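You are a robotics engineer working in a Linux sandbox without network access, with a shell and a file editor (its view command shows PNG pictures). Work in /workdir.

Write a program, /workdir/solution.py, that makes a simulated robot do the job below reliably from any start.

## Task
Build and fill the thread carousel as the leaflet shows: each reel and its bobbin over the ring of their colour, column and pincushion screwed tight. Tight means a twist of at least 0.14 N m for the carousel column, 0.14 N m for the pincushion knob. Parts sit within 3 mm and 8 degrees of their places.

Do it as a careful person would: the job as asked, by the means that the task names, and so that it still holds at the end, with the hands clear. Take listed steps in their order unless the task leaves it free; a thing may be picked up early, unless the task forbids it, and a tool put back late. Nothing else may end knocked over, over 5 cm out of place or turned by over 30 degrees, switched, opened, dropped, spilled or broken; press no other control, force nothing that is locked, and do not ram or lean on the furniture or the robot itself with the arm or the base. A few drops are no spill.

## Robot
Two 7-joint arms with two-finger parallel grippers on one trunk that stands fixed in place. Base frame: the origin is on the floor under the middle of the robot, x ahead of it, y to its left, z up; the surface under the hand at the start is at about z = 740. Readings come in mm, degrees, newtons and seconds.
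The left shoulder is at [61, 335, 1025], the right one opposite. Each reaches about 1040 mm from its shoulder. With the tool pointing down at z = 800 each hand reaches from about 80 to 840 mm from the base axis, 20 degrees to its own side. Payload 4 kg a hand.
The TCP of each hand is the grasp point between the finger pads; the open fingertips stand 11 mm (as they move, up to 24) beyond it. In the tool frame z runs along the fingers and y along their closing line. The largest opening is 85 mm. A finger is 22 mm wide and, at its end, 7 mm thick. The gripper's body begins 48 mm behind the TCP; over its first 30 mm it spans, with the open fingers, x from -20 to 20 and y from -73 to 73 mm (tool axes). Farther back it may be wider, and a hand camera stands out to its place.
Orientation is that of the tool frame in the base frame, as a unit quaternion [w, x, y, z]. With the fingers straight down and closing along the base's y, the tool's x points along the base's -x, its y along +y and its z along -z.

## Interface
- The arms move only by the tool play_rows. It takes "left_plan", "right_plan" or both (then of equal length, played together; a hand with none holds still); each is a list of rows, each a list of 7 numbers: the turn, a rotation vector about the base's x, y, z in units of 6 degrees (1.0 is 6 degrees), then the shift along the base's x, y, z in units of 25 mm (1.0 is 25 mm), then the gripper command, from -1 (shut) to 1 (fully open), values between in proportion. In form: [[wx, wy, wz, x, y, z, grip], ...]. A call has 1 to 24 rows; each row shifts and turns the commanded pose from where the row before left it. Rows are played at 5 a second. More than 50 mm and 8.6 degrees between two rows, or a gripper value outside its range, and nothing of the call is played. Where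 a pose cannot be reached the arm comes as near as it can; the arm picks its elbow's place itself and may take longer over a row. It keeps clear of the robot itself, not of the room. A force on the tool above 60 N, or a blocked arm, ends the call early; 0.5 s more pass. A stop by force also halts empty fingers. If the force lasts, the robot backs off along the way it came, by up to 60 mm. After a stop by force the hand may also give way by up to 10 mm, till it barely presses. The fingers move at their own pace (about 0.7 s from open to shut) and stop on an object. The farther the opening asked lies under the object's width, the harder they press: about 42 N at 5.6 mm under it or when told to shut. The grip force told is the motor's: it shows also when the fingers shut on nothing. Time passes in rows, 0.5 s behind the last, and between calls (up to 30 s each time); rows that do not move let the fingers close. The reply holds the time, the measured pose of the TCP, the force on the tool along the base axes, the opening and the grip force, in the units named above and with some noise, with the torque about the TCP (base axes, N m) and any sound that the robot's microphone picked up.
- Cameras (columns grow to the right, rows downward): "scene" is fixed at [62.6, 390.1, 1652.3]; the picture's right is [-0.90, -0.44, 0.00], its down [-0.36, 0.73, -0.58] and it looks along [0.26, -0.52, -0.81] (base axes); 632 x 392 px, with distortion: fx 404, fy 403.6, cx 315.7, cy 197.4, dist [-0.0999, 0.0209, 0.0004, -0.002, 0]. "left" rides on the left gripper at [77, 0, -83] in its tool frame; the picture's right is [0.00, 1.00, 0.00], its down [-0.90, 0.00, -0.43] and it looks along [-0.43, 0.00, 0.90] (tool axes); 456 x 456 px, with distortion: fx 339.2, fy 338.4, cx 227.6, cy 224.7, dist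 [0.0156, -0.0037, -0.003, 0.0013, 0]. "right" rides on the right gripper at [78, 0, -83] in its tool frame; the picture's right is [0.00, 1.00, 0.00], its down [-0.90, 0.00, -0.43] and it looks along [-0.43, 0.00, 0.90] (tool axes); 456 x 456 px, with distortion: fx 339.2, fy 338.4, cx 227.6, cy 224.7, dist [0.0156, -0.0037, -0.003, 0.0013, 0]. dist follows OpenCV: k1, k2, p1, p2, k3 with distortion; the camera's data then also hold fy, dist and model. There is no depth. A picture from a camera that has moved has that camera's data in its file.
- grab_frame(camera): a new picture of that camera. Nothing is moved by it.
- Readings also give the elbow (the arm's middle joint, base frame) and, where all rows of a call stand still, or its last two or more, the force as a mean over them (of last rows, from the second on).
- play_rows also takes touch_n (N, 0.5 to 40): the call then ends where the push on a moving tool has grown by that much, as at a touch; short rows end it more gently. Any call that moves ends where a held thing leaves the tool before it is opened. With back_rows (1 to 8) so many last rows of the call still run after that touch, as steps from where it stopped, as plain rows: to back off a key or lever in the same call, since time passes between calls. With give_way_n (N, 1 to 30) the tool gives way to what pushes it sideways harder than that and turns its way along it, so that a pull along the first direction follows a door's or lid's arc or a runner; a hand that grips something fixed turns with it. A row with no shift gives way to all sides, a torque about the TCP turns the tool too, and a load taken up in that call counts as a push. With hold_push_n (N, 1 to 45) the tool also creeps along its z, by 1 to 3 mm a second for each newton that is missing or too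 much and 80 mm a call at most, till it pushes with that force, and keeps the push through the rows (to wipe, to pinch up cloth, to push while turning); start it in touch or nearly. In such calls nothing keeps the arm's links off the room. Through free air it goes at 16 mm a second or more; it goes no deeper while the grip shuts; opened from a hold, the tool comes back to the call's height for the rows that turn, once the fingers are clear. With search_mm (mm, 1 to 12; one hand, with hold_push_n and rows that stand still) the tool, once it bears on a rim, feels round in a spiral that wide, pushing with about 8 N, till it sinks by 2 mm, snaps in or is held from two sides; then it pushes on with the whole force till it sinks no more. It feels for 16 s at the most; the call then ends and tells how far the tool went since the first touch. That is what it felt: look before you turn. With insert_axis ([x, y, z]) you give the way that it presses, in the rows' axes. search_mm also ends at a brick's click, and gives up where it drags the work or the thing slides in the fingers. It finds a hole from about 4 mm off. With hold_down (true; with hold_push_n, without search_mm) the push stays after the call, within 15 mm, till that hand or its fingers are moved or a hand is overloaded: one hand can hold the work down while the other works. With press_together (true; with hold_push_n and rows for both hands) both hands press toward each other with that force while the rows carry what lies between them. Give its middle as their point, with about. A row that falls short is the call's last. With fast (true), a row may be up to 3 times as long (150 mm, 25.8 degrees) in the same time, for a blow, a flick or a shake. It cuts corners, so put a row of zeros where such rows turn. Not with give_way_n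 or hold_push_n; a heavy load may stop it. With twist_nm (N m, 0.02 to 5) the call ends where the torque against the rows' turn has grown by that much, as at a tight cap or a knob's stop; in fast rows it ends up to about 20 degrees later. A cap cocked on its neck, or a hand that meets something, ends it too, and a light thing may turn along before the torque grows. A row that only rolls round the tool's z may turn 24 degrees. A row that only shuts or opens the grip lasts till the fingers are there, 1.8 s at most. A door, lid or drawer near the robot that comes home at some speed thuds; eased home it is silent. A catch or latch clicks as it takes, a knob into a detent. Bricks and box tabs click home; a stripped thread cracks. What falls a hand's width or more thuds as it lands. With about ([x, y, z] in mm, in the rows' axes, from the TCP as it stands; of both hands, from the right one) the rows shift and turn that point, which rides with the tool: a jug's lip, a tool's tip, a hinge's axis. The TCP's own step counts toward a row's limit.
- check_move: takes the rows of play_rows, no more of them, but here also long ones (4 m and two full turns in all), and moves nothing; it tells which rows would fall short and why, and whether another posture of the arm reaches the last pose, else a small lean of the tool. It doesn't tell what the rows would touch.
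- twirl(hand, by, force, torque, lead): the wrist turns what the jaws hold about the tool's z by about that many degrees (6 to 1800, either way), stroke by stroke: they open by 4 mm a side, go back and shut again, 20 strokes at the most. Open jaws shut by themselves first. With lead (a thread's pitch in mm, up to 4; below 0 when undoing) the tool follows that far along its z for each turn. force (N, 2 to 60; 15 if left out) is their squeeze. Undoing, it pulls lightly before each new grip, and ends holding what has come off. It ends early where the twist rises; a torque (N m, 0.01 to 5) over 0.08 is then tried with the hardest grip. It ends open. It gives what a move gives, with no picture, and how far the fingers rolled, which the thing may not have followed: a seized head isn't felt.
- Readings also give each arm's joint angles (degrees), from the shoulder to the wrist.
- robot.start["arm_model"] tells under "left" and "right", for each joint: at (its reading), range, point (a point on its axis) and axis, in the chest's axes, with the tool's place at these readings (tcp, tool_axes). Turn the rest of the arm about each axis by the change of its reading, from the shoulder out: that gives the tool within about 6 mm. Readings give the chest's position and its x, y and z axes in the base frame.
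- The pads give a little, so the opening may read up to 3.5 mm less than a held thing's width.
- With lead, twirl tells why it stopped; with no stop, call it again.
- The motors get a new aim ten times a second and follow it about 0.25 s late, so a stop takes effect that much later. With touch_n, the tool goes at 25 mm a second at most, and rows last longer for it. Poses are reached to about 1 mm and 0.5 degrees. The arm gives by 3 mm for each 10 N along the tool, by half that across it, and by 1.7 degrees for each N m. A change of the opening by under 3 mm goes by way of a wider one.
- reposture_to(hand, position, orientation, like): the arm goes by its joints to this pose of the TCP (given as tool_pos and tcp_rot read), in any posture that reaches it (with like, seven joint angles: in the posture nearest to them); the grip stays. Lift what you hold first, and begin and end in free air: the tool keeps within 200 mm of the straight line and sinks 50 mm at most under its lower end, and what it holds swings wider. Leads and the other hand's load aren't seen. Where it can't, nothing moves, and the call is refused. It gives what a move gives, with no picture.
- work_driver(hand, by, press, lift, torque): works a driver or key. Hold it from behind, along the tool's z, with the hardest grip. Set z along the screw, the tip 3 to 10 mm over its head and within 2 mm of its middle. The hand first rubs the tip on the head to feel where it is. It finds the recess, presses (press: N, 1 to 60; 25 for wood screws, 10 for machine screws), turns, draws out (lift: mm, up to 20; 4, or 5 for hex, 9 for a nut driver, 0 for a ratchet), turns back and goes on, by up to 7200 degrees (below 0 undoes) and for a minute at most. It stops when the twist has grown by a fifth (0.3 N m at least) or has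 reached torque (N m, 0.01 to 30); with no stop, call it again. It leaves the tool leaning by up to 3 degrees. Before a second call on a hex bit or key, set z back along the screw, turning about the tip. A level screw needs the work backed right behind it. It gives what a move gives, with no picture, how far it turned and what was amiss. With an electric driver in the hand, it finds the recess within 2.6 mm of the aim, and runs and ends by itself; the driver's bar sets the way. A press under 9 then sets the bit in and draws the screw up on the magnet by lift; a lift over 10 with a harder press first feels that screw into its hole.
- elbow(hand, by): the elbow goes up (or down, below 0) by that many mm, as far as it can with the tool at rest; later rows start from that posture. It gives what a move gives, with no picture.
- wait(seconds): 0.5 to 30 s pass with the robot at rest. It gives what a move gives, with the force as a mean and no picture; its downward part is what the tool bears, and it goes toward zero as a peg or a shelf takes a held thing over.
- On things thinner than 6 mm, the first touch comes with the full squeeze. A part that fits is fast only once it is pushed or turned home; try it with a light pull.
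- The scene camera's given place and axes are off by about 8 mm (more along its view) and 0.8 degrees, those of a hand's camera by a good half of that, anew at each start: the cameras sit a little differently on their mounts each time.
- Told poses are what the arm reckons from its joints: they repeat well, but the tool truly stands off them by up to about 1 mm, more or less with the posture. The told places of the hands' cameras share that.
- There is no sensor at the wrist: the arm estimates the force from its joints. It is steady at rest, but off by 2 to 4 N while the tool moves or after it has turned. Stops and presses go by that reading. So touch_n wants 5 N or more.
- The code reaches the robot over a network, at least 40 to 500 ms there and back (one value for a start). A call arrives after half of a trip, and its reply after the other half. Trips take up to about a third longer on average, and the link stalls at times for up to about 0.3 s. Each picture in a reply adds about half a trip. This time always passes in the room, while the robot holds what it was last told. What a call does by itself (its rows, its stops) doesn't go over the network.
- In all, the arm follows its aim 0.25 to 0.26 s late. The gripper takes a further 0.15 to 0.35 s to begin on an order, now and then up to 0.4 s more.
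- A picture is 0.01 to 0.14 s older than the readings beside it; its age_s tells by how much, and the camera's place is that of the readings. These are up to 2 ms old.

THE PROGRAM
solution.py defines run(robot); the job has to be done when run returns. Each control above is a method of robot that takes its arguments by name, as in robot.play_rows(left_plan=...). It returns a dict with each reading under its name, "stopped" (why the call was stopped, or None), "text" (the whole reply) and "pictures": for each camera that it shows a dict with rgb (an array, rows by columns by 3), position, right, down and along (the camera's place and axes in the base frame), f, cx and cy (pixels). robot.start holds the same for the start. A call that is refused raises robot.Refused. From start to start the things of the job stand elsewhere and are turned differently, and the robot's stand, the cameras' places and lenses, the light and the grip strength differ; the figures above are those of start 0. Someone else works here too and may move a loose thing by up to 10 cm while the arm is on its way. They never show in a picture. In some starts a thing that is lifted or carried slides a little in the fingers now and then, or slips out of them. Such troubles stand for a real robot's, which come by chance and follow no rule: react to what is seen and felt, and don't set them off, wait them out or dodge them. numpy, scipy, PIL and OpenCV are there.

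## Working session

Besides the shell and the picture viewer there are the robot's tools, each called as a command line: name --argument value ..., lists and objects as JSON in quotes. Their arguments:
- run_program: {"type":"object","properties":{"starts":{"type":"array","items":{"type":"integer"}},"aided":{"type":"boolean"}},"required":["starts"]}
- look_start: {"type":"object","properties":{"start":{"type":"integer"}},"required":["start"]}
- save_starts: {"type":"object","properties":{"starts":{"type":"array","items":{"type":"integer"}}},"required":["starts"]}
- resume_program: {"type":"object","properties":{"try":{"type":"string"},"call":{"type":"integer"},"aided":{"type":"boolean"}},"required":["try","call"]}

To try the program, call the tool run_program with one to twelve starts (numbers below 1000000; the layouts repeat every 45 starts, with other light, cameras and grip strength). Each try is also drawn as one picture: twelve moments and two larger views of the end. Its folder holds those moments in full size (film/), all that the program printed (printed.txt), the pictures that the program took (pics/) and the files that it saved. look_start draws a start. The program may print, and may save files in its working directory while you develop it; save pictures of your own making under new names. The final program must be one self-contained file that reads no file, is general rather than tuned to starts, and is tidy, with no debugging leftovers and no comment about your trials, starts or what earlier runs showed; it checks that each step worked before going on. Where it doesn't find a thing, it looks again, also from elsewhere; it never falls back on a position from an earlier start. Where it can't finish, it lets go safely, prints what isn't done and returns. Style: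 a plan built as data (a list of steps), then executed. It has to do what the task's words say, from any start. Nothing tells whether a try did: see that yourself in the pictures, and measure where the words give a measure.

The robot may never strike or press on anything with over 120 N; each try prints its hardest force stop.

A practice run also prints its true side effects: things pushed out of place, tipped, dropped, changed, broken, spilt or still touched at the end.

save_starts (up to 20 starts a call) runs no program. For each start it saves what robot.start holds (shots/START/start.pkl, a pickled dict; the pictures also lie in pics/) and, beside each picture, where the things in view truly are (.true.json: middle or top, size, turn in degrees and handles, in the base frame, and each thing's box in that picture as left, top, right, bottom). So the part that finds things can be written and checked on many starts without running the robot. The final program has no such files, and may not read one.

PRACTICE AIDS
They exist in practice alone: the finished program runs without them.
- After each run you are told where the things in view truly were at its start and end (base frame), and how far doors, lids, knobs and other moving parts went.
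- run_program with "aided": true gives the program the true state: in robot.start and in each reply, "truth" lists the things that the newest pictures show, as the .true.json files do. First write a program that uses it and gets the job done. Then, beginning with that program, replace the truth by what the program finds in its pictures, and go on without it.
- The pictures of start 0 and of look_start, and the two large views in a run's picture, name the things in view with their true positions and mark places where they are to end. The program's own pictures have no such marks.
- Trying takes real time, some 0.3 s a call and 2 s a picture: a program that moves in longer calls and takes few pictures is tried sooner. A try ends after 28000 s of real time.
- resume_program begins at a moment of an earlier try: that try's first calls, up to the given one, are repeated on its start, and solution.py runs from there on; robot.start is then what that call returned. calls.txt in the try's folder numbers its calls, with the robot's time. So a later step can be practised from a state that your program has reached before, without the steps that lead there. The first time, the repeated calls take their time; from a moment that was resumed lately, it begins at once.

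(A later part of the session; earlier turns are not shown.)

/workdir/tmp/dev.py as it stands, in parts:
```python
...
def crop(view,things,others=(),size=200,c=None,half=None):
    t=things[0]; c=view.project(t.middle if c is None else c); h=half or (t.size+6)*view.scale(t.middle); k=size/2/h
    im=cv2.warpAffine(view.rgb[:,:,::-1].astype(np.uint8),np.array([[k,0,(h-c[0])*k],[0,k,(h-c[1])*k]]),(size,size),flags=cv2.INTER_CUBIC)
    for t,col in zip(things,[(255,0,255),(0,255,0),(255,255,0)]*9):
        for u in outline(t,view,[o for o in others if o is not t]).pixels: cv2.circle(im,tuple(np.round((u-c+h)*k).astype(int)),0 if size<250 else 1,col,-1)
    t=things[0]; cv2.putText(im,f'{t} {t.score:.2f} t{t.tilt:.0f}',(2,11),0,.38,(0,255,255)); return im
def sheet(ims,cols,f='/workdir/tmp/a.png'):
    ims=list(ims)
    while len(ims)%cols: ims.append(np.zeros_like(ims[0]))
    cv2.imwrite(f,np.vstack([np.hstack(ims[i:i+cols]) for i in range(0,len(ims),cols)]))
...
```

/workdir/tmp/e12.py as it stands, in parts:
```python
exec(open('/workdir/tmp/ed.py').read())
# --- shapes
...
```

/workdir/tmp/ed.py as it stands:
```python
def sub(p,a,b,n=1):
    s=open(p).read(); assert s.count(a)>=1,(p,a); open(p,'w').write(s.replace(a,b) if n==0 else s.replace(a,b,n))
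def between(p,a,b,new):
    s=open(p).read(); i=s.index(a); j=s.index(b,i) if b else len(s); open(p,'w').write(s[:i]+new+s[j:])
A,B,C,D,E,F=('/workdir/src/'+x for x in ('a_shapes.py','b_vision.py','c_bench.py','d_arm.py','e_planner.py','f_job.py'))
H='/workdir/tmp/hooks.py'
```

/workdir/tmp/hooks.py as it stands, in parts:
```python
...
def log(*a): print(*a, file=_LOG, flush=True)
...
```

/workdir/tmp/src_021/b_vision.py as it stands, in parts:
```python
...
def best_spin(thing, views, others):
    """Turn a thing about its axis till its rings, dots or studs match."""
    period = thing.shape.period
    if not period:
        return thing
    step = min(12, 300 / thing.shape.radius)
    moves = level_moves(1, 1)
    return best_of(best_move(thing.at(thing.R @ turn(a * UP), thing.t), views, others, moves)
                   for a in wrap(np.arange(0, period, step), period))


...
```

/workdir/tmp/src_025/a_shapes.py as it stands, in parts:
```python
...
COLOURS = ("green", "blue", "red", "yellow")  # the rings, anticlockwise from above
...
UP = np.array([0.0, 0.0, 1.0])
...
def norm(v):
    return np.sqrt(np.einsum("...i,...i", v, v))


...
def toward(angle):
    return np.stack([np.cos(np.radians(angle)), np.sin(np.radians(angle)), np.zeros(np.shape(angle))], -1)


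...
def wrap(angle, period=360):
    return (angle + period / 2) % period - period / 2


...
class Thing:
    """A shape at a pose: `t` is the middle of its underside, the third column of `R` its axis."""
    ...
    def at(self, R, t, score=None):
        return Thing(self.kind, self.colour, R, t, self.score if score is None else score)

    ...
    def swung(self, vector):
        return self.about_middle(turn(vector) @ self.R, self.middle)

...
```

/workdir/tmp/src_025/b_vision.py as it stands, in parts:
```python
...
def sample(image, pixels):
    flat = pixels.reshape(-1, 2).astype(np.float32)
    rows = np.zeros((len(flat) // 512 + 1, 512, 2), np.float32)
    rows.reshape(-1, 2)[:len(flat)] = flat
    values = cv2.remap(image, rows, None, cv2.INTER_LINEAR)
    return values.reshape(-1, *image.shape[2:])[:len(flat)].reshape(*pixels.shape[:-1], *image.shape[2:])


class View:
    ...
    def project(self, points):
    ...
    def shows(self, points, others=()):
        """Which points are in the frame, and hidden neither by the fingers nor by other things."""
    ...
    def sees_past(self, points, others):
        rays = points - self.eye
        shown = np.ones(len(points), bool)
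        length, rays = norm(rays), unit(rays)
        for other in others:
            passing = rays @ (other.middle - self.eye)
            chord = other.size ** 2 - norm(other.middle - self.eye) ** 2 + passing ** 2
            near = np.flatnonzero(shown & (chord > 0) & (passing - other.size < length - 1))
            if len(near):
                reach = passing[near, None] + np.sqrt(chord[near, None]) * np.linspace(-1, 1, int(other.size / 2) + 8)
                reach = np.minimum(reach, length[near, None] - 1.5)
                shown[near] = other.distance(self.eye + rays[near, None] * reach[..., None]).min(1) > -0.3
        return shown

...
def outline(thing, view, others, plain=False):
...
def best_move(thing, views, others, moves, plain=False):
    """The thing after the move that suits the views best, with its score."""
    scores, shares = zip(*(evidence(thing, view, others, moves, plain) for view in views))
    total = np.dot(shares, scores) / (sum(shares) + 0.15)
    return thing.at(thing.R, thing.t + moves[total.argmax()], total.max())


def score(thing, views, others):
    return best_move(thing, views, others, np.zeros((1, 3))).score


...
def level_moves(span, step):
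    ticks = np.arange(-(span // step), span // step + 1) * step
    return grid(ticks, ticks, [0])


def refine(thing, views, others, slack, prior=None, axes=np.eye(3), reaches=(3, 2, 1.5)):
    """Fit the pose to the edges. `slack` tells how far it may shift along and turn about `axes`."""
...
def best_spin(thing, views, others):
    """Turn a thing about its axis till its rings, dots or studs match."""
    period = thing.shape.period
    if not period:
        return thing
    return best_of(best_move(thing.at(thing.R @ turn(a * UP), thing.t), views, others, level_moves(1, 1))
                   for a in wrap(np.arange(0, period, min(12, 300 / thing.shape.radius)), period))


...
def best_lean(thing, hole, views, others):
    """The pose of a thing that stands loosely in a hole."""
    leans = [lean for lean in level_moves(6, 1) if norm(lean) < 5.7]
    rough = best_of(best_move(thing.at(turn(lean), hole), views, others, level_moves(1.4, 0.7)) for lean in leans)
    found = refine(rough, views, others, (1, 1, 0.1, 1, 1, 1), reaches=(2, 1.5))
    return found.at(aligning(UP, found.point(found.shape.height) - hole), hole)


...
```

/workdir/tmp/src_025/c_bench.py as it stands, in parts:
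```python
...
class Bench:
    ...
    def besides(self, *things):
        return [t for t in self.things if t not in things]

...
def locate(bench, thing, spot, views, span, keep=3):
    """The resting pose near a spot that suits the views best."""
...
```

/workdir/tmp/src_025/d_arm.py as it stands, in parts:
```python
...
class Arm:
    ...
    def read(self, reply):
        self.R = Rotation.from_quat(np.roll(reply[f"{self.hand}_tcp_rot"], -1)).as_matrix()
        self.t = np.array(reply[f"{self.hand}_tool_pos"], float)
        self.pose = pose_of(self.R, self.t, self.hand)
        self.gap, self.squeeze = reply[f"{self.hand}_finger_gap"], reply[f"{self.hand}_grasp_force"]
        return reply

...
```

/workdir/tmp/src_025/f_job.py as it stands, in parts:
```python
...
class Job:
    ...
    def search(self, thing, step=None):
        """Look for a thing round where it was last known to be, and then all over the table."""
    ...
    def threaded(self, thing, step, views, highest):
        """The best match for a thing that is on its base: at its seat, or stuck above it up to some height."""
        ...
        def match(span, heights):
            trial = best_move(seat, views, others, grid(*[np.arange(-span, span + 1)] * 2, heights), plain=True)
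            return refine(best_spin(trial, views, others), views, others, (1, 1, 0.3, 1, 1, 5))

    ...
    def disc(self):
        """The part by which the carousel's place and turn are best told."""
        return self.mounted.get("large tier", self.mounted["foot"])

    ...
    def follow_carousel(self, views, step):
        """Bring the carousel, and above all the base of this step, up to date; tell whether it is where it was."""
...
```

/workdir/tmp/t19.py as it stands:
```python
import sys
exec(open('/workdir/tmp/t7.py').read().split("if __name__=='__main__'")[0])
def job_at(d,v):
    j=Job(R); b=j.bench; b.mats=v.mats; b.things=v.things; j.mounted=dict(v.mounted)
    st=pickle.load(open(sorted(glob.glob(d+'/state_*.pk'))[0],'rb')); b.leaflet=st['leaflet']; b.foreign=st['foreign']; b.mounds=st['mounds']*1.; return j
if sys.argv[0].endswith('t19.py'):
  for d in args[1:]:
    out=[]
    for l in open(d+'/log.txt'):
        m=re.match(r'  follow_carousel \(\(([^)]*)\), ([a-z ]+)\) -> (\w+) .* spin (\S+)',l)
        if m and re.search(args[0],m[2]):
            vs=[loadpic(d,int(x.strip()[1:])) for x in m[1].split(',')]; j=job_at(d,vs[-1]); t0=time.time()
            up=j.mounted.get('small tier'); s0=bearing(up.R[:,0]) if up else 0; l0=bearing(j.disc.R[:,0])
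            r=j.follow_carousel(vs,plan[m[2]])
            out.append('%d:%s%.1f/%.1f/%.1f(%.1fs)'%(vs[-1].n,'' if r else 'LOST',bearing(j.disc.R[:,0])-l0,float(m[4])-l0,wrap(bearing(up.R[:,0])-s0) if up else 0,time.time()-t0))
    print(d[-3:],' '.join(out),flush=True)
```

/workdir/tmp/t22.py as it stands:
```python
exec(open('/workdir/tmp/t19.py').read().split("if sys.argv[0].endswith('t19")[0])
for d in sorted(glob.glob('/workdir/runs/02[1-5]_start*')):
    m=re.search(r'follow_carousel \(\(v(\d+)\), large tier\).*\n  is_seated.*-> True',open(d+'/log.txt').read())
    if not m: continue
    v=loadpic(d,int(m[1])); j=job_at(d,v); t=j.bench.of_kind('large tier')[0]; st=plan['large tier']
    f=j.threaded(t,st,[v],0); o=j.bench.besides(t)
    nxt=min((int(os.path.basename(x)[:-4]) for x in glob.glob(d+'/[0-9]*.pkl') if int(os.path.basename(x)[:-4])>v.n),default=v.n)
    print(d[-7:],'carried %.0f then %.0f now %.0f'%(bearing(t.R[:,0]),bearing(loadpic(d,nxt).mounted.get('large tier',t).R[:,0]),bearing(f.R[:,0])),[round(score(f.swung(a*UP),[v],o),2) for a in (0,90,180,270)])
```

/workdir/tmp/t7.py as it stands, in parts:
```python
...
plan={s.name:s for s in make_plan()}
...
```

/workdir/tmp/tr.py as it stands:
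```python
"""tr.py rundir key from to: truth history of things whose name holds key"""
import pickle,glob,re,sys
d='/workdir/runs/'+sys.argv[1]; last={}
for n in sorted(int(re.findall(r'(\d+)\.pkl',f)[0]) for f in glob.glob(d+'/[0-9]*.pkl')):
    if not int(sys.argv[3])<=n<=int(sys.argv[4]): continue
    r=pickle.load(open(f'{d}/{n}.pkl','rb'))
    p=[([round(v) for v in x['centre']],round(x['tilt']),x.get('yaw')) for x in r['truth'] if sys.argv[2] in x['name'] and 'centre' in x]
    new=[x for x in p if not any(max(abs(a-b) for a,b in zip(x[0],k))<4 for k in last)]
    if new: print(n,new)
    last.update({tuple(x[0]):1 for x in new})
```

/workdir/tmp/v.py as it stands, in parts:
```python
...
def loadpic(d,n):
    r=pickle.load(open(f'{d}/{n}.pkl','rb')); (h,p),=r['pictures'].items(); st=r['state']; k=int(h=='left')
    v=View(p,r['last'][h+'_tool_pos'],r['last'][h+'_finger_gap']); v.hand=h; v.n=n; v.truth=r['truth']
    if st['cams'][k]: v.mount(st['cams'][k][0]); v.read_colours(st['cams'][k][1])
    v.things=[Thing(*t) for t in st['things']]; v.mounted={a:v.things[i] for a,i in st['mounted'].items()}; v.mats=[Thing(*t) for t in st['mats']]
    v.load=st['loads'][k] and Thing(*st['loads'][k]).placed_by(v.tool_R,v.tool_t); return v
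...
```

View /workdir/tmp/a.png

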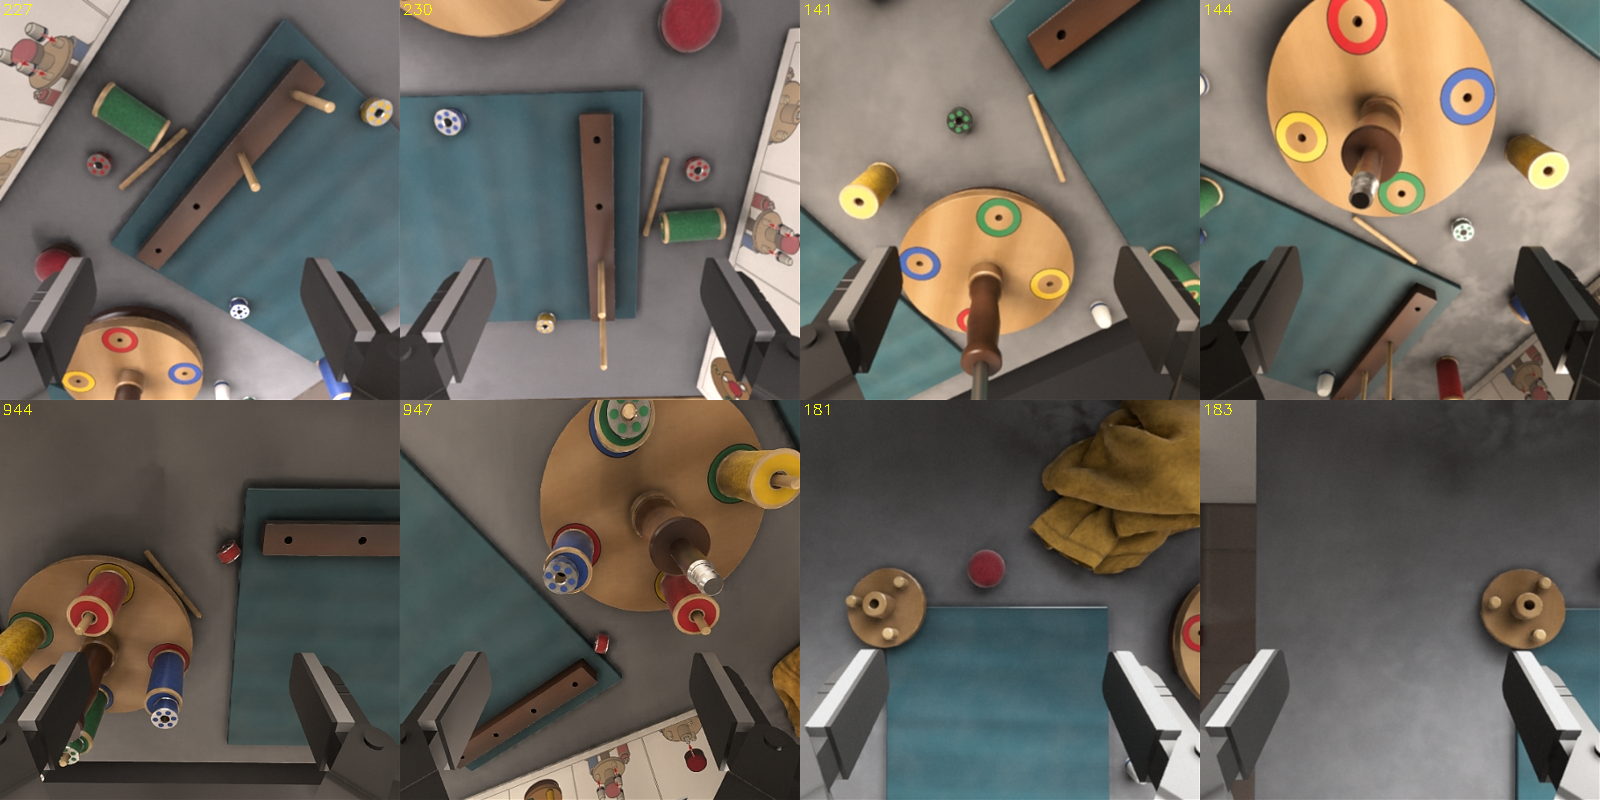

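```bash
cd /workdir; cat > tmp/t26.py <<'E'
import glob,re
for f in sorted(glob.glob('/workdir/runs/0[12][0-9]_start*/log.txt')):
    L=open(f).read().split('\n')
    for i,l in enumerate(L):
        if 'left the tool' in l and not any('DROP' in x for x in L[i-3:i+3]):
            g=max([k for k in range(i) if L[k].startswith('  grip')],default=0)
            p=re.search(r'\[([^\]]*)\] F',l); th=re.search(r'<([a-z ]+) \[([^\]]*)\]',L[g])
            nx=next((re.search(r'\[[^\]]*\] tilt \S+',x)[0] for x in L[i:] if x.startswith(('  search','  ! search'))),'')
            print(f.split('/')[-2],th and th[1],'from',th and re.sub(r'\s+',' ',th[2]),'at',p and p[1],'->',re.sub(r'\s+',' ',nx))
E
python3 tmp/t26.py | cut -c1-170; python3 tmp/tr.py 025_start236 "reel peg" 100 600; grep -n "== .* peg\|DROP peg\|is_seated.*peg\|update.*peg.*tilt [1-9][0-9]" runs/025_start236/log.txt | cut -c1-200
```

```text
019_start2 large tier from 472.5 261.9 749.1 at 515.0, 148.6, 862.6 -> [471.5 260.5 749.1] tilt 0.0
021_start3 knob from 600.9 244. 746.  at 613.1, 235.2, 824.7 -> [632.1 201.1 740. ] tilt 0.0
021_start9 washer from 482. 97.6 740.  at 595.6, 96.3, 859.1 -> [512.7 98.4 740. ] tilt 0.0
023_start181 green bobbin from 693.8 97.3 837.8 at 692.3, 100.8, 869.4 -> [694.4 95.3 833. ] tilt 0.2
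023_start189 washer from 481.9 95.9 740.  at 629.1, 92.7, 861.4 -> [670.2 116.6 760. ] tilt 0.0
023_start192 column from 598. 157.5 747.8 at 586.0, 1.8, 921.9 -> [592.6 95. 764. ] tilt 90.7
023_start194 knob from 632.5 -61.4 740.  at 632.6, -61.6, 792.0 -> [631.8 -62.3 740. ] tilt 0.0
023_start194 thimble from  417.6 -243.5 759.2 at 412.1, -212.6, 796.3 -> [ 420.6 -243.7 759.6] tilt 94.2
023_start200 large tier from 443.3 415.4 748.6 at 443.5, 415.4, 808.4 -> [444. 414.9 748.6] tilt 0.0
023_start200 peg from  659.6 -154.3 748.6 at 658.6, -156.5, 993.7 -> [ 742.9 -199.5 745.6] tilt 89.1
025_start229 blue bobbin from  567.5 -184.6 748.6 at 495.2, 34.2, 957.6 -> [492.9 78.7 832.4] tilt 0.4
025_start235 peg from  508.2 -362.1 748.4 at 354.8, -101.6, 897.9 -> [ 398.3 -174.8 757.1] tilt 100.1
025_start240 peg from 498.5 64.9 781.7 at 493.4, 63.8, 947.3 -> [669.6 64.9 743. ] tilt 90.0
025_start243 peg from  609.9 -164.8 771.1 at 608.5, -167.2, 872.7 -> [ 658.2 -359.2 743. ] tilt 90.0
025_start248 washer from  287.8 -179.7 748.7 at 353.7, -8.2, 861.0 -> [300.4 -46.7 740. ] tilt 0.0
025_start248 peg from  508.2 -252.6 749.5 at 507.9, -251.4, 1001.2 -> [ 595.9 -253.4 741.4] tilt 70.8
100 [([509, -133, 791], 0, -90.0), ([509, -193, 791], 0, -90.0), ([509, -253, 791], 0, -90.0), ([509, -313, 791], 0, -90.0)]
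152 [([364, -15, 844], 0, -161.0)]
160 [([367, -15, 810], 0, -105.0)]
177 [([454, -17, 845], 0, -5.0)]
185 [([454, -21, 810], 5, -60.0)]
209 [([496, 93, 743], 90, 9.0)]
234 [([458, 69, 835], 0, -165.0)]
239 [([457, 70, 810], 0, -165.0)]
267 [([385, 54, 811], 36, 8.0)]
386 [([364, -10, 810], 4, -106.0), ([450, -22, 810], 4, -66.0), ([373, 79, 810], 6, -6.0)]
414 [([446, -26, 810], 0, -73.0), ([465, 60, 810], 0, -174.0), ([378, 82, 810], 5, -12.0)]
450 [([361, -4, 810], 4, -113.0), ([379, 78, 832], 2, -113.0)]
453 [([382, 86, 811], 9, -13.0)]
460 [([359, 0, 810], 4, -117.0), ([467, 56, 810], 0, -178.0)]
470 [([356, 6, 810], 5, -123.0), ([383, 80, 833], 3, -114.0), ([390, 87, 810], 5, -39.0)]
480 [([355, 12, 810], 5, -129.0), ([389, 83, 833], 3, -115.0), ([472, 46, 810], 4, 170.0), ([397, 89, 810], 5, -45.0)]
490 [([353, 19, 810], 5, -135.0), ([395, 85, 834], 4, -115.0), ([474, 39, 810], 3, 164.0), ([404, 91, 810], 6, -64.0)]
500 [([353, 25, 810], 5, -141.0), ([402, 88, 834], 3, -115.0), ([474, 33, 810], 4, 158.0), ([411, 91, 810], 7, -71.0)]
510 [([353, 31, 810], 5, -147.0), ([408, 86, 835], 4, -115.0), ([474, 26, 810], 4, 152.0), ([418, 91, 810], 7, -77.0)]
520 [([415, 87, 835], 5, -116.0)]
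531 [([354, 38, 810], 5, -153.0), ([472, 21, 810], 5, 146.0), ([425, 91, 810], 7, -83.0)]
534 [([419, 89, 835], 6, -61.0)]
554 [([424, 87, 835], 8, -61.0)]
571 [([419, 85, 834], 9, -116.0)]
591 [([471, 17, 810], 5, 143.0)]
152:== green peg after call 136 at 390s
177:  is_seated (left, <peg [366.4 -14.5 768.2] tilt 0.4 s 0.88>, green peg) -> True  ERR [-0.5  0.3  0.2] tilt 0/0 cpu 1.5
178:== blue peg after call 160 at 428s
204:  is_seated (right, <peg [453.7 -18.6 768.1] tilt 4.5 s 0.81>, blue peg) -> True  ERR [-0.1 -0.9  0. ] tilt 5/5 cpu 1.5
205:== red peg after call 185 at 466s
221:  DROP peg [457.5  68.3 903.5]
239:  update (<peg [502.7  50.7 743. ] tilt 90.0 s 1.08>, red peg, (v222), 18) -> None  ERR [ 0.  -0.8 -0. ] tilt 90/90 cpu 0.7
242:  update (<peg [502.7  50.7 743. ] tilt 90.0 s 1.13>, red peg, (v222, v225), 5) -> None  ERR [ 0.1 -0.8 -0. ] tilt 90/90 cpu 4.6
258:  is_seated (left, <peg [457.5  69.4 768. ] tilt 3.2 s 0.67>, red peg) -> True  ERR [ 2.8 -0.5 -0.1] tilt 3/0 cpu 1.5
259:== yellow peg after call 239 at 569s
279:  DROP peg [369.   74.3 842.7]
296:  ! update (<peg [508.9  89.8 743. ] tilt 90.0 s 0.94>, yellow peg, (v279), 18) Mishap('the peg is not where it was')
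329:  ! update (<peg [281.2 -54.5 743. ] tilt 90.0 s 0.68>, yellow peg, (v333), 18) Mishap('the peg is not where it was')
343:  update (<peg [438.9 -70.4 779.7] tilt 90.0 s 0.57>, yellow peg, (v352), 18) -> None  cpu 0.4
347:  update (<peg [434.5 -66.1 796.2] tilt 131.5 s 0.74>, yellow peg, (v352, v356), 5) -> None  cpu 2.8
351:  update (<peg [445.3 -63.  787.9] tilt 123.8 s 0.65>, yellow peg, (v352, v356, v360), 5) -> None  cpu 3.8
356:  update (<peg [429.3 -51.3 781.7] tilt 90.0 s 0.54>, yellow peg, (v365), 18) -> None  cpu 0.5
360:  update (<peg [427.3 -59.7 781.7] tilt 90.0 s 0.58>, yellow peg, (v365, v369), 5) -> None  cpu 2.3
385:  update (<peg [424.1 -58.4 781.7] tilt 90.0 s 0.53>, yellow peg, (v393), 18) -> None  cpu 0.4
389:  update (<peg [422.6 -63.3 781.7] tilt 90.0 s 0.52>, yellow peg, (v393, v397), 5) -> None  cpu 2.5
413:  update (<peg [404.4 -58.9 781.7] tilt 90.0 s 0.50>, yellow peg, (v420), 18) -> None  cpu 0.4
417:  update (<peg [388.5 -54.  781.7] tilt 93.5 s 0.53>, yellow peg, (v420, v424), 5) -> None  cpu 3.2
```

```bash
cd /workdir; cp -r src tmp/src_025b; python3 - <<'E'
exec(open('/workdir/tmp/ed.py').read())
sub(B,"reach = np.minimum(reach, length[near, None] - 1.5)","reach = np.minimum(np.maximum(reach, 0), length[near, None] - 1.5)")
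sub(B,'''    """Turn a thing about its axis till its rings, dots or studs match."""
    period = thing.shape.period
''','''    """Turn a thing about its axis till its rings, dots or studs match.

    The steps go evenly into a quarter turn, so that among rings of one shape the colours decide.
    """
    period, step = thing.shape.period, 90 / np.ceil(thing.shape.radius / 3 + 4)
''')
sub(B,"for a in wrap(np.arange(0, period, min(12, 300 / thing.shape.radius)), period))","for a in wrap(np.arange(0, period, step), period))")
E
cat > tmp/t27.py <<'E'
exec(open('/workdir/tmp/t19.py').read().split("if sys.argv[0].endswith('t19")[0])
def parts(t,v,o):
    line=outline(t,v,o)
    if len(line.points)<8: return None
    w=np.c_[line.normals[:,0]**2-line.normals[:,1]**2,2*line.normals[:,0]*line.normals[:,1]]; a=(sample(v.grain,line.pixels)*w).sum(1)
    side=np.cross(t.axis,v.eye-t.t)@t.R; s=line.points@side>0
    return [a.mean(),min(a[s].mean(),a[~s].mean()),score(t,[v],o),line.share]
rng=np.random.default_rng(0); P={k:[] for k in ('seated','empty','lying')}
for d in sorted(glob.glob('/workdir/runs/02[35]_start*'))[::2]:
    L=open(d+'/log.txt').read()
    for m in list(re.finditer(r'follow_carousel \(\(([^)]*)\), ([a-z]+ (?:peg|reel))\) -> True',L))[:40:3]:
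        for x in m[1].split(','):
            v=loadpic(d,int(x.strip()[1:])); j=job_at(d,v); tr=[np.array(x['centre']) for x in v.truth if 'reel peg' in x['name']]
            rl=[np.array(x['centre']) for x in v.truth if 'cotton' in x['name']]
            for c in COLOURS:
                seat=j.seat(plan[c+' peg']); o=[t for t in v.things if not (t.kind=='peg' and norm((t.t-seat.t)[:2])<10)]
                if any(norm(p-seat.middle)<30 for p in rl): continue
                dist=min([norm(p-seat.middle) for p in tr]+[99])
                if dist<7: k='seated'
                elif dist>45 and c+' peg' not in j.mounted: k='empty'
                else: continue
                f=best_lean(seat,seat.t,[v],o); p=parts(f,v,o)
                if p and p[3]>.4: P[k].append(p)
            if rng.random()<.3:
                t=locate(j.bench,Thing('peg',None,np.eye(3),(0,0,0)),j.disc.t+45*toward(rng.uniform(0,360))+14*UP,[v],22,2); p=parts(t,v,v.things)
                if p and p[3]>.4: P['lying'].append(p)
for k,p in P.items(): print(k,len(p)); print(np.percentile(p,[0,3,10,50,90,97,100],axis=0).T.round(2).tolist())
E
time python3 tmp/t27.py; python3 tmp/t22.py | sed 's/np.float64//g' | cut -c1-70
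```

```text
seated 114
[[0.18, 0.28, 0.34, 0.47, 0.63, 0.68, 0.73], [0.02, 0.12, 0.21, 0.4, 0.57, 0.66, 0.7], [0.49, 0.56, 0.61, 0.76, 0.87, 0.93, 1.02], [0.42, 0.44, 0.53, 0.88, 0.88, 0.89, 0.89]]
empty 78
[[-0.26, -0.15, -0.12, -0.01, 0.35, 0.42, 0.63], [nan, nan, nan, nan, nan, nan, nan], [-0.05, -0.01, 0.08, 0.24, 0.61, 0.69, 0.78], [0.43, 0.45, 0.52, 0.88, 0.89, 0.9, 0.91]]
lying 20
[[-0.1, -0.01, 0.07, 0.19, 0.39, 0.49, 0.54], [-0.21, -0.13, -0.03, 0.06, 0.23, 0.33, 0.37], [0.23, 0.33, 0.4, 0.52, 0.65, 0.72, 0.77], [0.4, 0.42, 0.46, 0.9, 1.0, 1.0, 1.0]]
_start2 carried -86 then -89 now -89 [(0.93), (0.77), (0.77), (0.77)]
_start3 carried -168 then -78 now -168 [(1.01), (0.86), (0.86), (0.86)
_start9 carried 63 then 63 now 63 [(1.03), (0.88), (0.89), (0.88)]
tart181 carried -8 then -8 now -8 [(1.06), (0.89), (0.9), (0.9)]
tart183 carried -168 then -168 now -168 [(1.03), (0.88), (0.88), (0.87
tart186 carried 37 then 39 now 39 [(1.03), (0.86), (0.85), (0.85)]
tart189 carried 62 then 62 now 62 [(0.99), (0.83), (0.82), (0.83)]
tart192 carried 25 then 20 now 20 [(0.96), (0.8), (0.79), (0.8)]
tart194 carried 160 then 69 now 159 [(1.06), (0.91), (0.9), (0.92)]
tart200 carried -97 then -98 now -98 [(1.04), (0.87), (0.86), (0.87)]
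tart208 carried 93 then -177 now 93 [(1.06), (0.91), (0.9), (0.91)]
tart211 carried 33 then 33 now 33 [(1.06), (0.9), (0.88), (0.89)]
tart215 carried 79 then 79 now 79 [(1.0), (0.87), (0.86), (0.87)]
tart217 carried 92 then 92 now 92 [(1.05), (0.89), (0.89), (0.9)]
tart241 carried 140 then 140 now 140 [(1.05), (0.88), (0.88), (0.88)]
tart245 carried -95 then -95 now -95 [(1.0), (0.85), (0.84), (0.85)]
tart229 carried 90 then -0 now 90 [(1.0), (0.88), (0.88), (0.88)]
tart233 carried 135 then 135 now 135 [(1.08), (0.92), (0.92), (0.92)]
tart235 carried -44 then -48 now -48 [(1.06), (0.89), (0.89), (0.89)]
tart236 carried 133 then -137 now 133 [(1.01), (0.88), (0.87), (0.87)]
tart240 carried 70 then 70 now 70 [(1.05), (0.91), (0.9), (0.9)]
tart242 carried -100 then -100 now -100 [(1.08), (0.9), (0.88), (0.9)]
tart243 carried 69 then 69 now 69 [(0.89), (0.73), (0.71), (0.73)]
tart247 carried -23 then -22 now -22 [(0.98), (0.83), (0.83), (0.83)]
tart248 carried -175 then -85 now -175 [(1.03), (0.89), (0.88), (0.88)
tart250 carried 76 then 77 now 77 [(1.04), (0.89), (0.89), (0.89)]
tart252 carried 136 then 136 now 136 [(1.01), (0.88), (0.88), (0.88)]
tart255 carried 67 then 67 now 67 [(0.91), (0.78), (0.77), (0.77)]/workdir/tmp/t27.py:7: RuntimeWarning: Mean of empty slice.
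  return [a.mean(),min(a[s].mean(),a[~s].mean()),score(t,[v],o),line.share]
numpy/_core/_methods.py:144: RuntimeWarning: invalid value encountered in scalar divide
  ret = ret.dtype.type(ret / rcount)

real	2m8.560s
user	2m8.343s
sys	0m0.276s
```

```bash
cd /workdir; cat > tmp/t28.py <<'E'
exec(open('/workdir/tmp/t19.py').read().split("if sys.argv[0].endswith('t19")[0])
P={k:[] for k in ('seated','empty')}; ims={k:[] for k in P}
for d in sorted(glob.glob('/workdir/runs/02[35]_start*'))[::2]:
    L=open(d+'/log.txt').read()
    for m in list(re.finditer(r'follow_carousel \(\(([^)]*)\), ([a-z]+ (?:peg|reel))\) -> True',L))[:40:2]:
        for x in m[1].split(','):
            v=loadpic(d,int(x.strip()[1:])); j=job_at(d,v); tr=[np.array(x['centre']) for x in v.truth if 'reel peg' in x['name']]
            rl=[np.array(x['centre']) for x in v.truth if 'cotton' in x['name']]
            for c in COLOURS:
                seat=j.seat(plan[c+' peg']); o=[t for t in v.things if not (t.kind=='peg' and norm((t.t-seat.t)[:2])<10)]
                if any(norm(p-seat.middle)<30 for p in rl): continue
                dist=min([norm(p-seat.middle) for p in tr]+[99])
                if dist<7: k='seated'
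                elif dist>45 and c+' peg' not in j.mounted: k='empty'
                else: continue
                mouth=seat.t+11*UP; ring=toward(np.arange(0,360,30))
                if not v.shows(mouth+4*ring,o).all(): continue
                lum=lambda p: sample(v.rgb,v.project(p)).sum(-1)
                inner=lum(mouth+level_moves(2,1)[:,None]+1.8*ring).max(1).min(); outer=np.median(lum(mouth+8*ring))
                P[k].append(inner/outer); ims[k].append((inner/outer,crop(v,[seat],c=mouth,half=24,size=130)))
for k,p in P.items(): print(k,len(p),np.percentile(p,[0,1,3,10,50,90,97,99,100]).round(2).tolist())
sheet([x[1] for x in sorted(ims['seated'],key=lambda x:x[0])[:10]+sorted(ims['empty'],key=lambda x:-x[0])[:10]],10)
E
time python3 tmp/t28.py
```

```text
seated 184 [0.36, 0.42, 0.47, 0.58, 0.8, 0.97, 1.19, 1.29, 1.47]
empty 133 [0.08, 0.1, 0.15, 0.18, 0.28, 0.55, 0.92, 0.99, 1.0]
real	0m13.299s
user	0m13.195s
sys	0m0.292s
```

View /workdir/tmp/a.png

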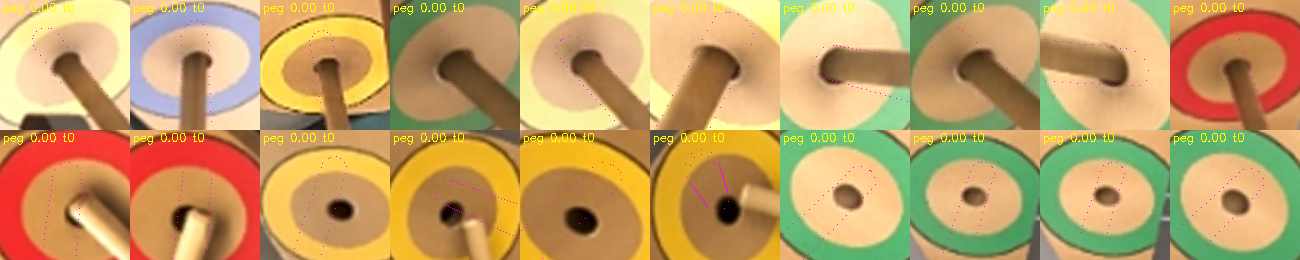

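```bash
cd /workdir; cat > tmp/t29.py <<'E'
exec(open('/workdir/tmp/t19.py').read().split("if sys.argv[0].endswith('t19")[0])
for d in sorted(glob.glob('/workdir/runs/02[35]_start*'))[int(args[0])::2]:
    L=open(d+'/log.txt').read()
    m=re.search(r'follow_carousel \(\((v\d+, v\d+, v\d+)\), third thimble.*\n  review',L)
    if not m: continue
    vs=[loadpic(d,int(x.strip()[1:])) for x in m[1].split(',')]; j=job_at(d,vs[-1]); j.follow_carousel(vs,plan['third thimble']); out={}
    for n,st in plan.items():
        if st.kind in ('reel','bobbin','thimble','knob','small tier'):
            t=j.mounted[n]; f=j.threaded(t,st,vs,0); out.setdefault(st.kind,[]).append('%.2f'%f.score)
            if st.kind=='bobbin':
                ghost=f.at(f.R,f.t+11.5*UP); out.setdefault('ghost',[]).append('%.2f'%refine(best_spin(best_move(ghost,vs,j.bench.things,level_moves(4,1)),vs,j.bench.things),vs,j.bench.things,(1,1,.3,1,1,5)).score)
    print(d[-3:],' '.join(k+':'+','.join(v) for k,v in out.items()),'q',[round(float(score(j.disc.swung(a*UP),vs,j.bench.besides(j.disc))),2) for a in (0,90,180,270)],flush=True)
E
(python3 tmp/t29.py 0 > tmp/o1.txt & python3 tmp/t29.py 1 > tmp/o2.txt; wait); cat tmp/o1.txt tmp/o2.txt; python3 tmp/tr.py 025_start247 "bobbin" 1000 2600 | tail -20;  grep -n "is_seated.*bobbin\|search.*bobbin\|== .*bobbin" runs/025_start247/log.txt | grep -v "!" | cut -c1-200 | tail -20
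```

```text
181 reel:0.81,0.81,0.84,0.77 bobbin:0.74,0.86,0.79,0.87 ghost:0.49,0.59,0.34,0.67 small tier:1.05 knob:0.92 thimble:1.03,0.91,1.04 q [0.93, 0.88, 0.87, 0.88]
186 reel:0.83,0.80,0.89,0.80 bobbin:0.77,0.88,0.97,0.95 ghost:0.41,0.46,0.51,0.50 small tier:0.97 knob:0.95 thimble:0.85,0.83,0.82 q [1.02, 0.92, 0.92, 0.92]
208 reel:0.81,0.95,0.88,1.05 bobbin:0.77,0.78,0.89,0.92 ghost:0.31,0.43,0.45,0.48 small tier:0.91 knob:1.02 thimble:1.08,0.97,1.00 q [0.96, 0.96, 0.95, 1.03]
215 reel:0.85,0.80,0.90,0.81 bobbin:0.90,0.77,0.88,0.87 ghost:0.37,0.38,0.43,0.45 small tier:0.90 knob:0.98 thimble:0.88,1.02,0.95 q [1.07, 0.97, 0.97, 0.96]
229 reel:0.85,0.89,0.93,0.85 bobbin:0.88,0.53,0.85,0.84 ghost:0.45,0.37,0.40,0.49 small tier:0.89 knob:1.01 thimble:0.88,0.84,0.90 q [0.96, 1.05, 0.96, 0.95]
248 reel:0.83,0.87,0.93,0.80 bobbin:0.76,0.90,0.95,0.46 ghost:0.39,0.40,0.53,0.28 small tier:0.89 knob:0.98 thimble:0.84,0.90,0.90 q [0.96, 0.94, 0.95, 1.05]
252 reel:0.83,0.83,0.85,0.80 bobbin:0.84,0.75,0.85,0.87 ghost:0.41,0.37,0.42,0.54 small tier:0.87 knob:0.95 thimble:0.98,0.92,0.96 q [1.04, 0.94, 0.93, 0.93]
183 reel:0.77,0.88,0.91,0.81 bobbin:0.80,0.87,0.98,0.88 ghost:0.42,0.38,0.53,0.48 small tier:0.85 knob:0.98 thimble:1.02,0.99,0.95 q [1.05, 0.95, 0.96, 0.95]
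189 reel:0.83,0.79,0.88,0.52 bobbin:0.95,0.77,0.93,0.66 ghost:0.65,0.38,0.70,0.43 small tier:0.77 knob:0.77 thimble:0.60,0.53,0.68 q [0.88, 0.8, 0.8, 0.79]
194 reel:0.86,0.87,0.96,0.77 bobbin:0.92,0.85,0.96,0.85 ghost:0.62,0.44,0.70,0.52 small tier:0.94 knob:0.94 thimble:0.80,0.98,0.99 q [0.92, 1.02, 0.93, 0.93]
211 reel:0.82,0.85,0.84,0.84 bobbin:0.87,0.75,0.84,0.90 ghost:0.40,0.38,0.41,0.43 small tier:0.93 knob:0.97 thimble:0.93,0.95,0.90 q [1.05, 0.96, 0.95, 0.95]
217 reel:0.83,0.84,0.91,0.72 bobbin:0.82,0.77,0.88,0.80 ghost:0.49,0.38,0.55,0.42 small tier:0.87 knob:0.92 thimble:0.79,0.94,0.95 q [1.0, 0.9, 0.89, 0.89]
250 reel:0.84,0.75,0.89,0.78 bobbin:0.73,0.63,0.93,0.89 ghost:0.51,0.30,0.61,0.55 small tier:0.91 knob:0.91 thimble:0.89,0.99,0.98 q [1.02, 0.93, 0.92, 0.92]
255 reel:0.87,0.80,0.78,0.59 bobbin:0.71,0.69,0.70,0.59 ghost:0.53,0.37,0.40,0.31 small tier:0.79 knob:0.76 thimble:0.52,0.88,0.94 q [0.84, 0.74, 0.75, 0.74]
1000 [([364, -114, 746], 0, -91.0), ([650, -328, 746], 0, -126.0), ([442, 249, 755], 0, -18.0), ([368, -39, 746], 0, 34.0)]
1198 [([507, 106, 898], 0, -103.0)]
1210 [([571, 230, 750], 90, -107.0)]
1264 [([498, -131, 790], 150, -150.0)]
1273 [([498, -127, 755], 180, -145.0)]
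1292 [([507, 105, 839], 180, -144.0)]
1318 [([542, -61, 6], 0, -158.0)]
1887 [([369, 90, 746], 180, 68.0)]
1941 [([392, 151, 890], 131, -108.0)]
1951 [([393, 147, 889], 131, -108.0)]
1977 [([379, 180, 746], 0, -57.0)]
1996 [([428, 67, 899], 1, 178.0)]
2004 [([431, 69, 839], 0, -127.0)]
2019 [([427, 73, 899], 0, -72.0)]
2146 [([511, 106, 839], 180, -136.0)]
921:== green bobbin after call 1181 at 2743s
972:  search (<green bobbin [575.9 225.7 749.9] tilt 87.0 s 0.72>, green bobbin) -> None  cpu 18.2
1017:  is_seated (right, <green bobbin [506.3 105.1 832.5] tilt 0.3 s 0.87>, green bobbin) -> True  ERR [-0.6  0.1 -0.7] tilt 0/180 cpu 1.3
1018:== blue bobbin after call 1292 at 2965s
1116:  search (<blue bobbin [783.1 -96.6 749.2] tilt 78.9 s 0.55>, blue bobbin) -> None  cpu 19.1
1145:  search (<blue bobbin [783.9 -97.7 749. ] tilt 77.9 s 0.52>, blue bobbin) -> None  cpu 12.8
1174:  search (<blue bobbin [783.3 -91.9 749.5] tilt 82.5 s 0.50>, blue bobbin) -> None  cpu 13.2
1203:  search (<blue bobbin [428.   43.1 751.4] tilt 62.7 s 0.52>, blue bobbin) -> None  cpu 12.5
1374:  search (<blue bobbin [783.4 -87.4 748.7] tilt 76.9 s 0.62>, blue bobbin) -> None  cpu 19.0
1382:== red bobbin after call 1864 at 4195s
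1428:  search (<red bobbin [369.5  90.3 740. ] tilt 0.0 s 0.67>, red bobbin) -> None  cpu 27.6
1484:== yellow bobbin after call 1980 at 4419s
1510:  is_seated (right, <yellow bobbin [430.9  68.7 832.4] tilt 0.8 s 0.92>, yellow bobbin) -> False  ERR [-0.2 -0.3 -0.9] tilt 1/0 cpu 1.6
1535:  is_seated (right, <yellow bobbin [430.6  67.  832.7] tilt 0.6 s 0.97>, yellow bobbin) -> True  ERR [-0.5  0.1 -0.6] tilt 1/0 cpu 1.3
```

```bash
cd /workdir; python3 - <<'E'
import glob,re
for f in sorted(glob.glob('/workdir/runs/02[345]_start*/printed.txt')):
    n=open(f).read().count('did not get')
    if n: print(f[-24:-12],n,end='; ')
print()
k=0
for f in sorted(glob.glob('/workdir/runs/02[345]_start*/log.txt')):
    L=open(f).read().split('\n')
    for i,l in enumerate(L):
        if 'did not get' in l and L[i-1].startswith('    #'):
            k+=1
            if k<16: print(f[-12:-8],re.sub(r'\s+',' ',l)[:24],re.sub(r'\s+',' ',L[i-1])[:330])
E
python3 tmp/tr.py 025_start248 "bobbin" 600 2600 | tail -5; grep -n "review\|== yellow bobbin\|search.*yellow bobbin\|is_seated.*yellow bobbin" runs/025_start248/log.txt | cut -c1-30,300-420
```

```text
023_start181 3; 023_start186 1; 023_start189 1; 023_start192 1; 023_start200 4; 023_start215 1; 025_start229 2; 025_start233 1; 025_start235 1; 025_start236 2; 025_start242 1; 025_start247 1; 025_start250 1; 025_start255 1; 
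t229  ! search (<blue bobbin   #596 1355s play_ l n24 [497.8, 30.0, 922.3] F [8.3, -6.6, 16.5] Tz 0.43 g 34.0 7.9 ['hardest press of base, trunk or arm so far: 60 N', 'stops so far: 1']
t233  ! search (<yellow reel   #667 1432s play_ l n17 [595.4, 84.0, 926.1] F [-8.9, -1.3, 11.6] Tz 0.0 g 44.0 6.6 
t242  ! grip (<column [445.2   #297 670s play_ l n2 [455.1, 228.2, 806.9] F [-1.5, 4.9, -1.2] Tz 0.47 g 34.7 0.0 ['left hand out of reach, approached as far as the arm can: row 1 (row 1: joint 1, 6 at its end (1 is at the shoulder); short by 8.0 mm and 1.0 degrees)']
t247  ! insert (left, red bob  #1965 4400s play_ l n7 [405.5, 140.0, 901.1] F [-19.1, 10.3, 42.4] Tz 0.1 g 20.0 24.3 
t250  ! search (<green reel [  #332 769s play_ l n18 [480.2, 63.8, 918.2] F [6.7, -1.3, 6.2] Tz 0.16 g 12.0 0.1 
792 [([424, 61, 839], 0, -111.0)]
817 [([442, -102, 755], 0, -41.0)]
837 [([373, -8, 892], 0, -51.0)]
845 [([373, -9, 839], 0, 3.0)]
1102 [([375, -17, 914], 1, -37.0)]
800:== yellow bobbin after cal
828:  search (<yellow bobbin [
855:  is_seated (left, <yellow
1109:  review ((washer, large 831.9] tilt 0.3 s 0.57>))  cpu 5.8
1110:== yellow bobbin after ca
1137:  is_seated (left, <yello
```

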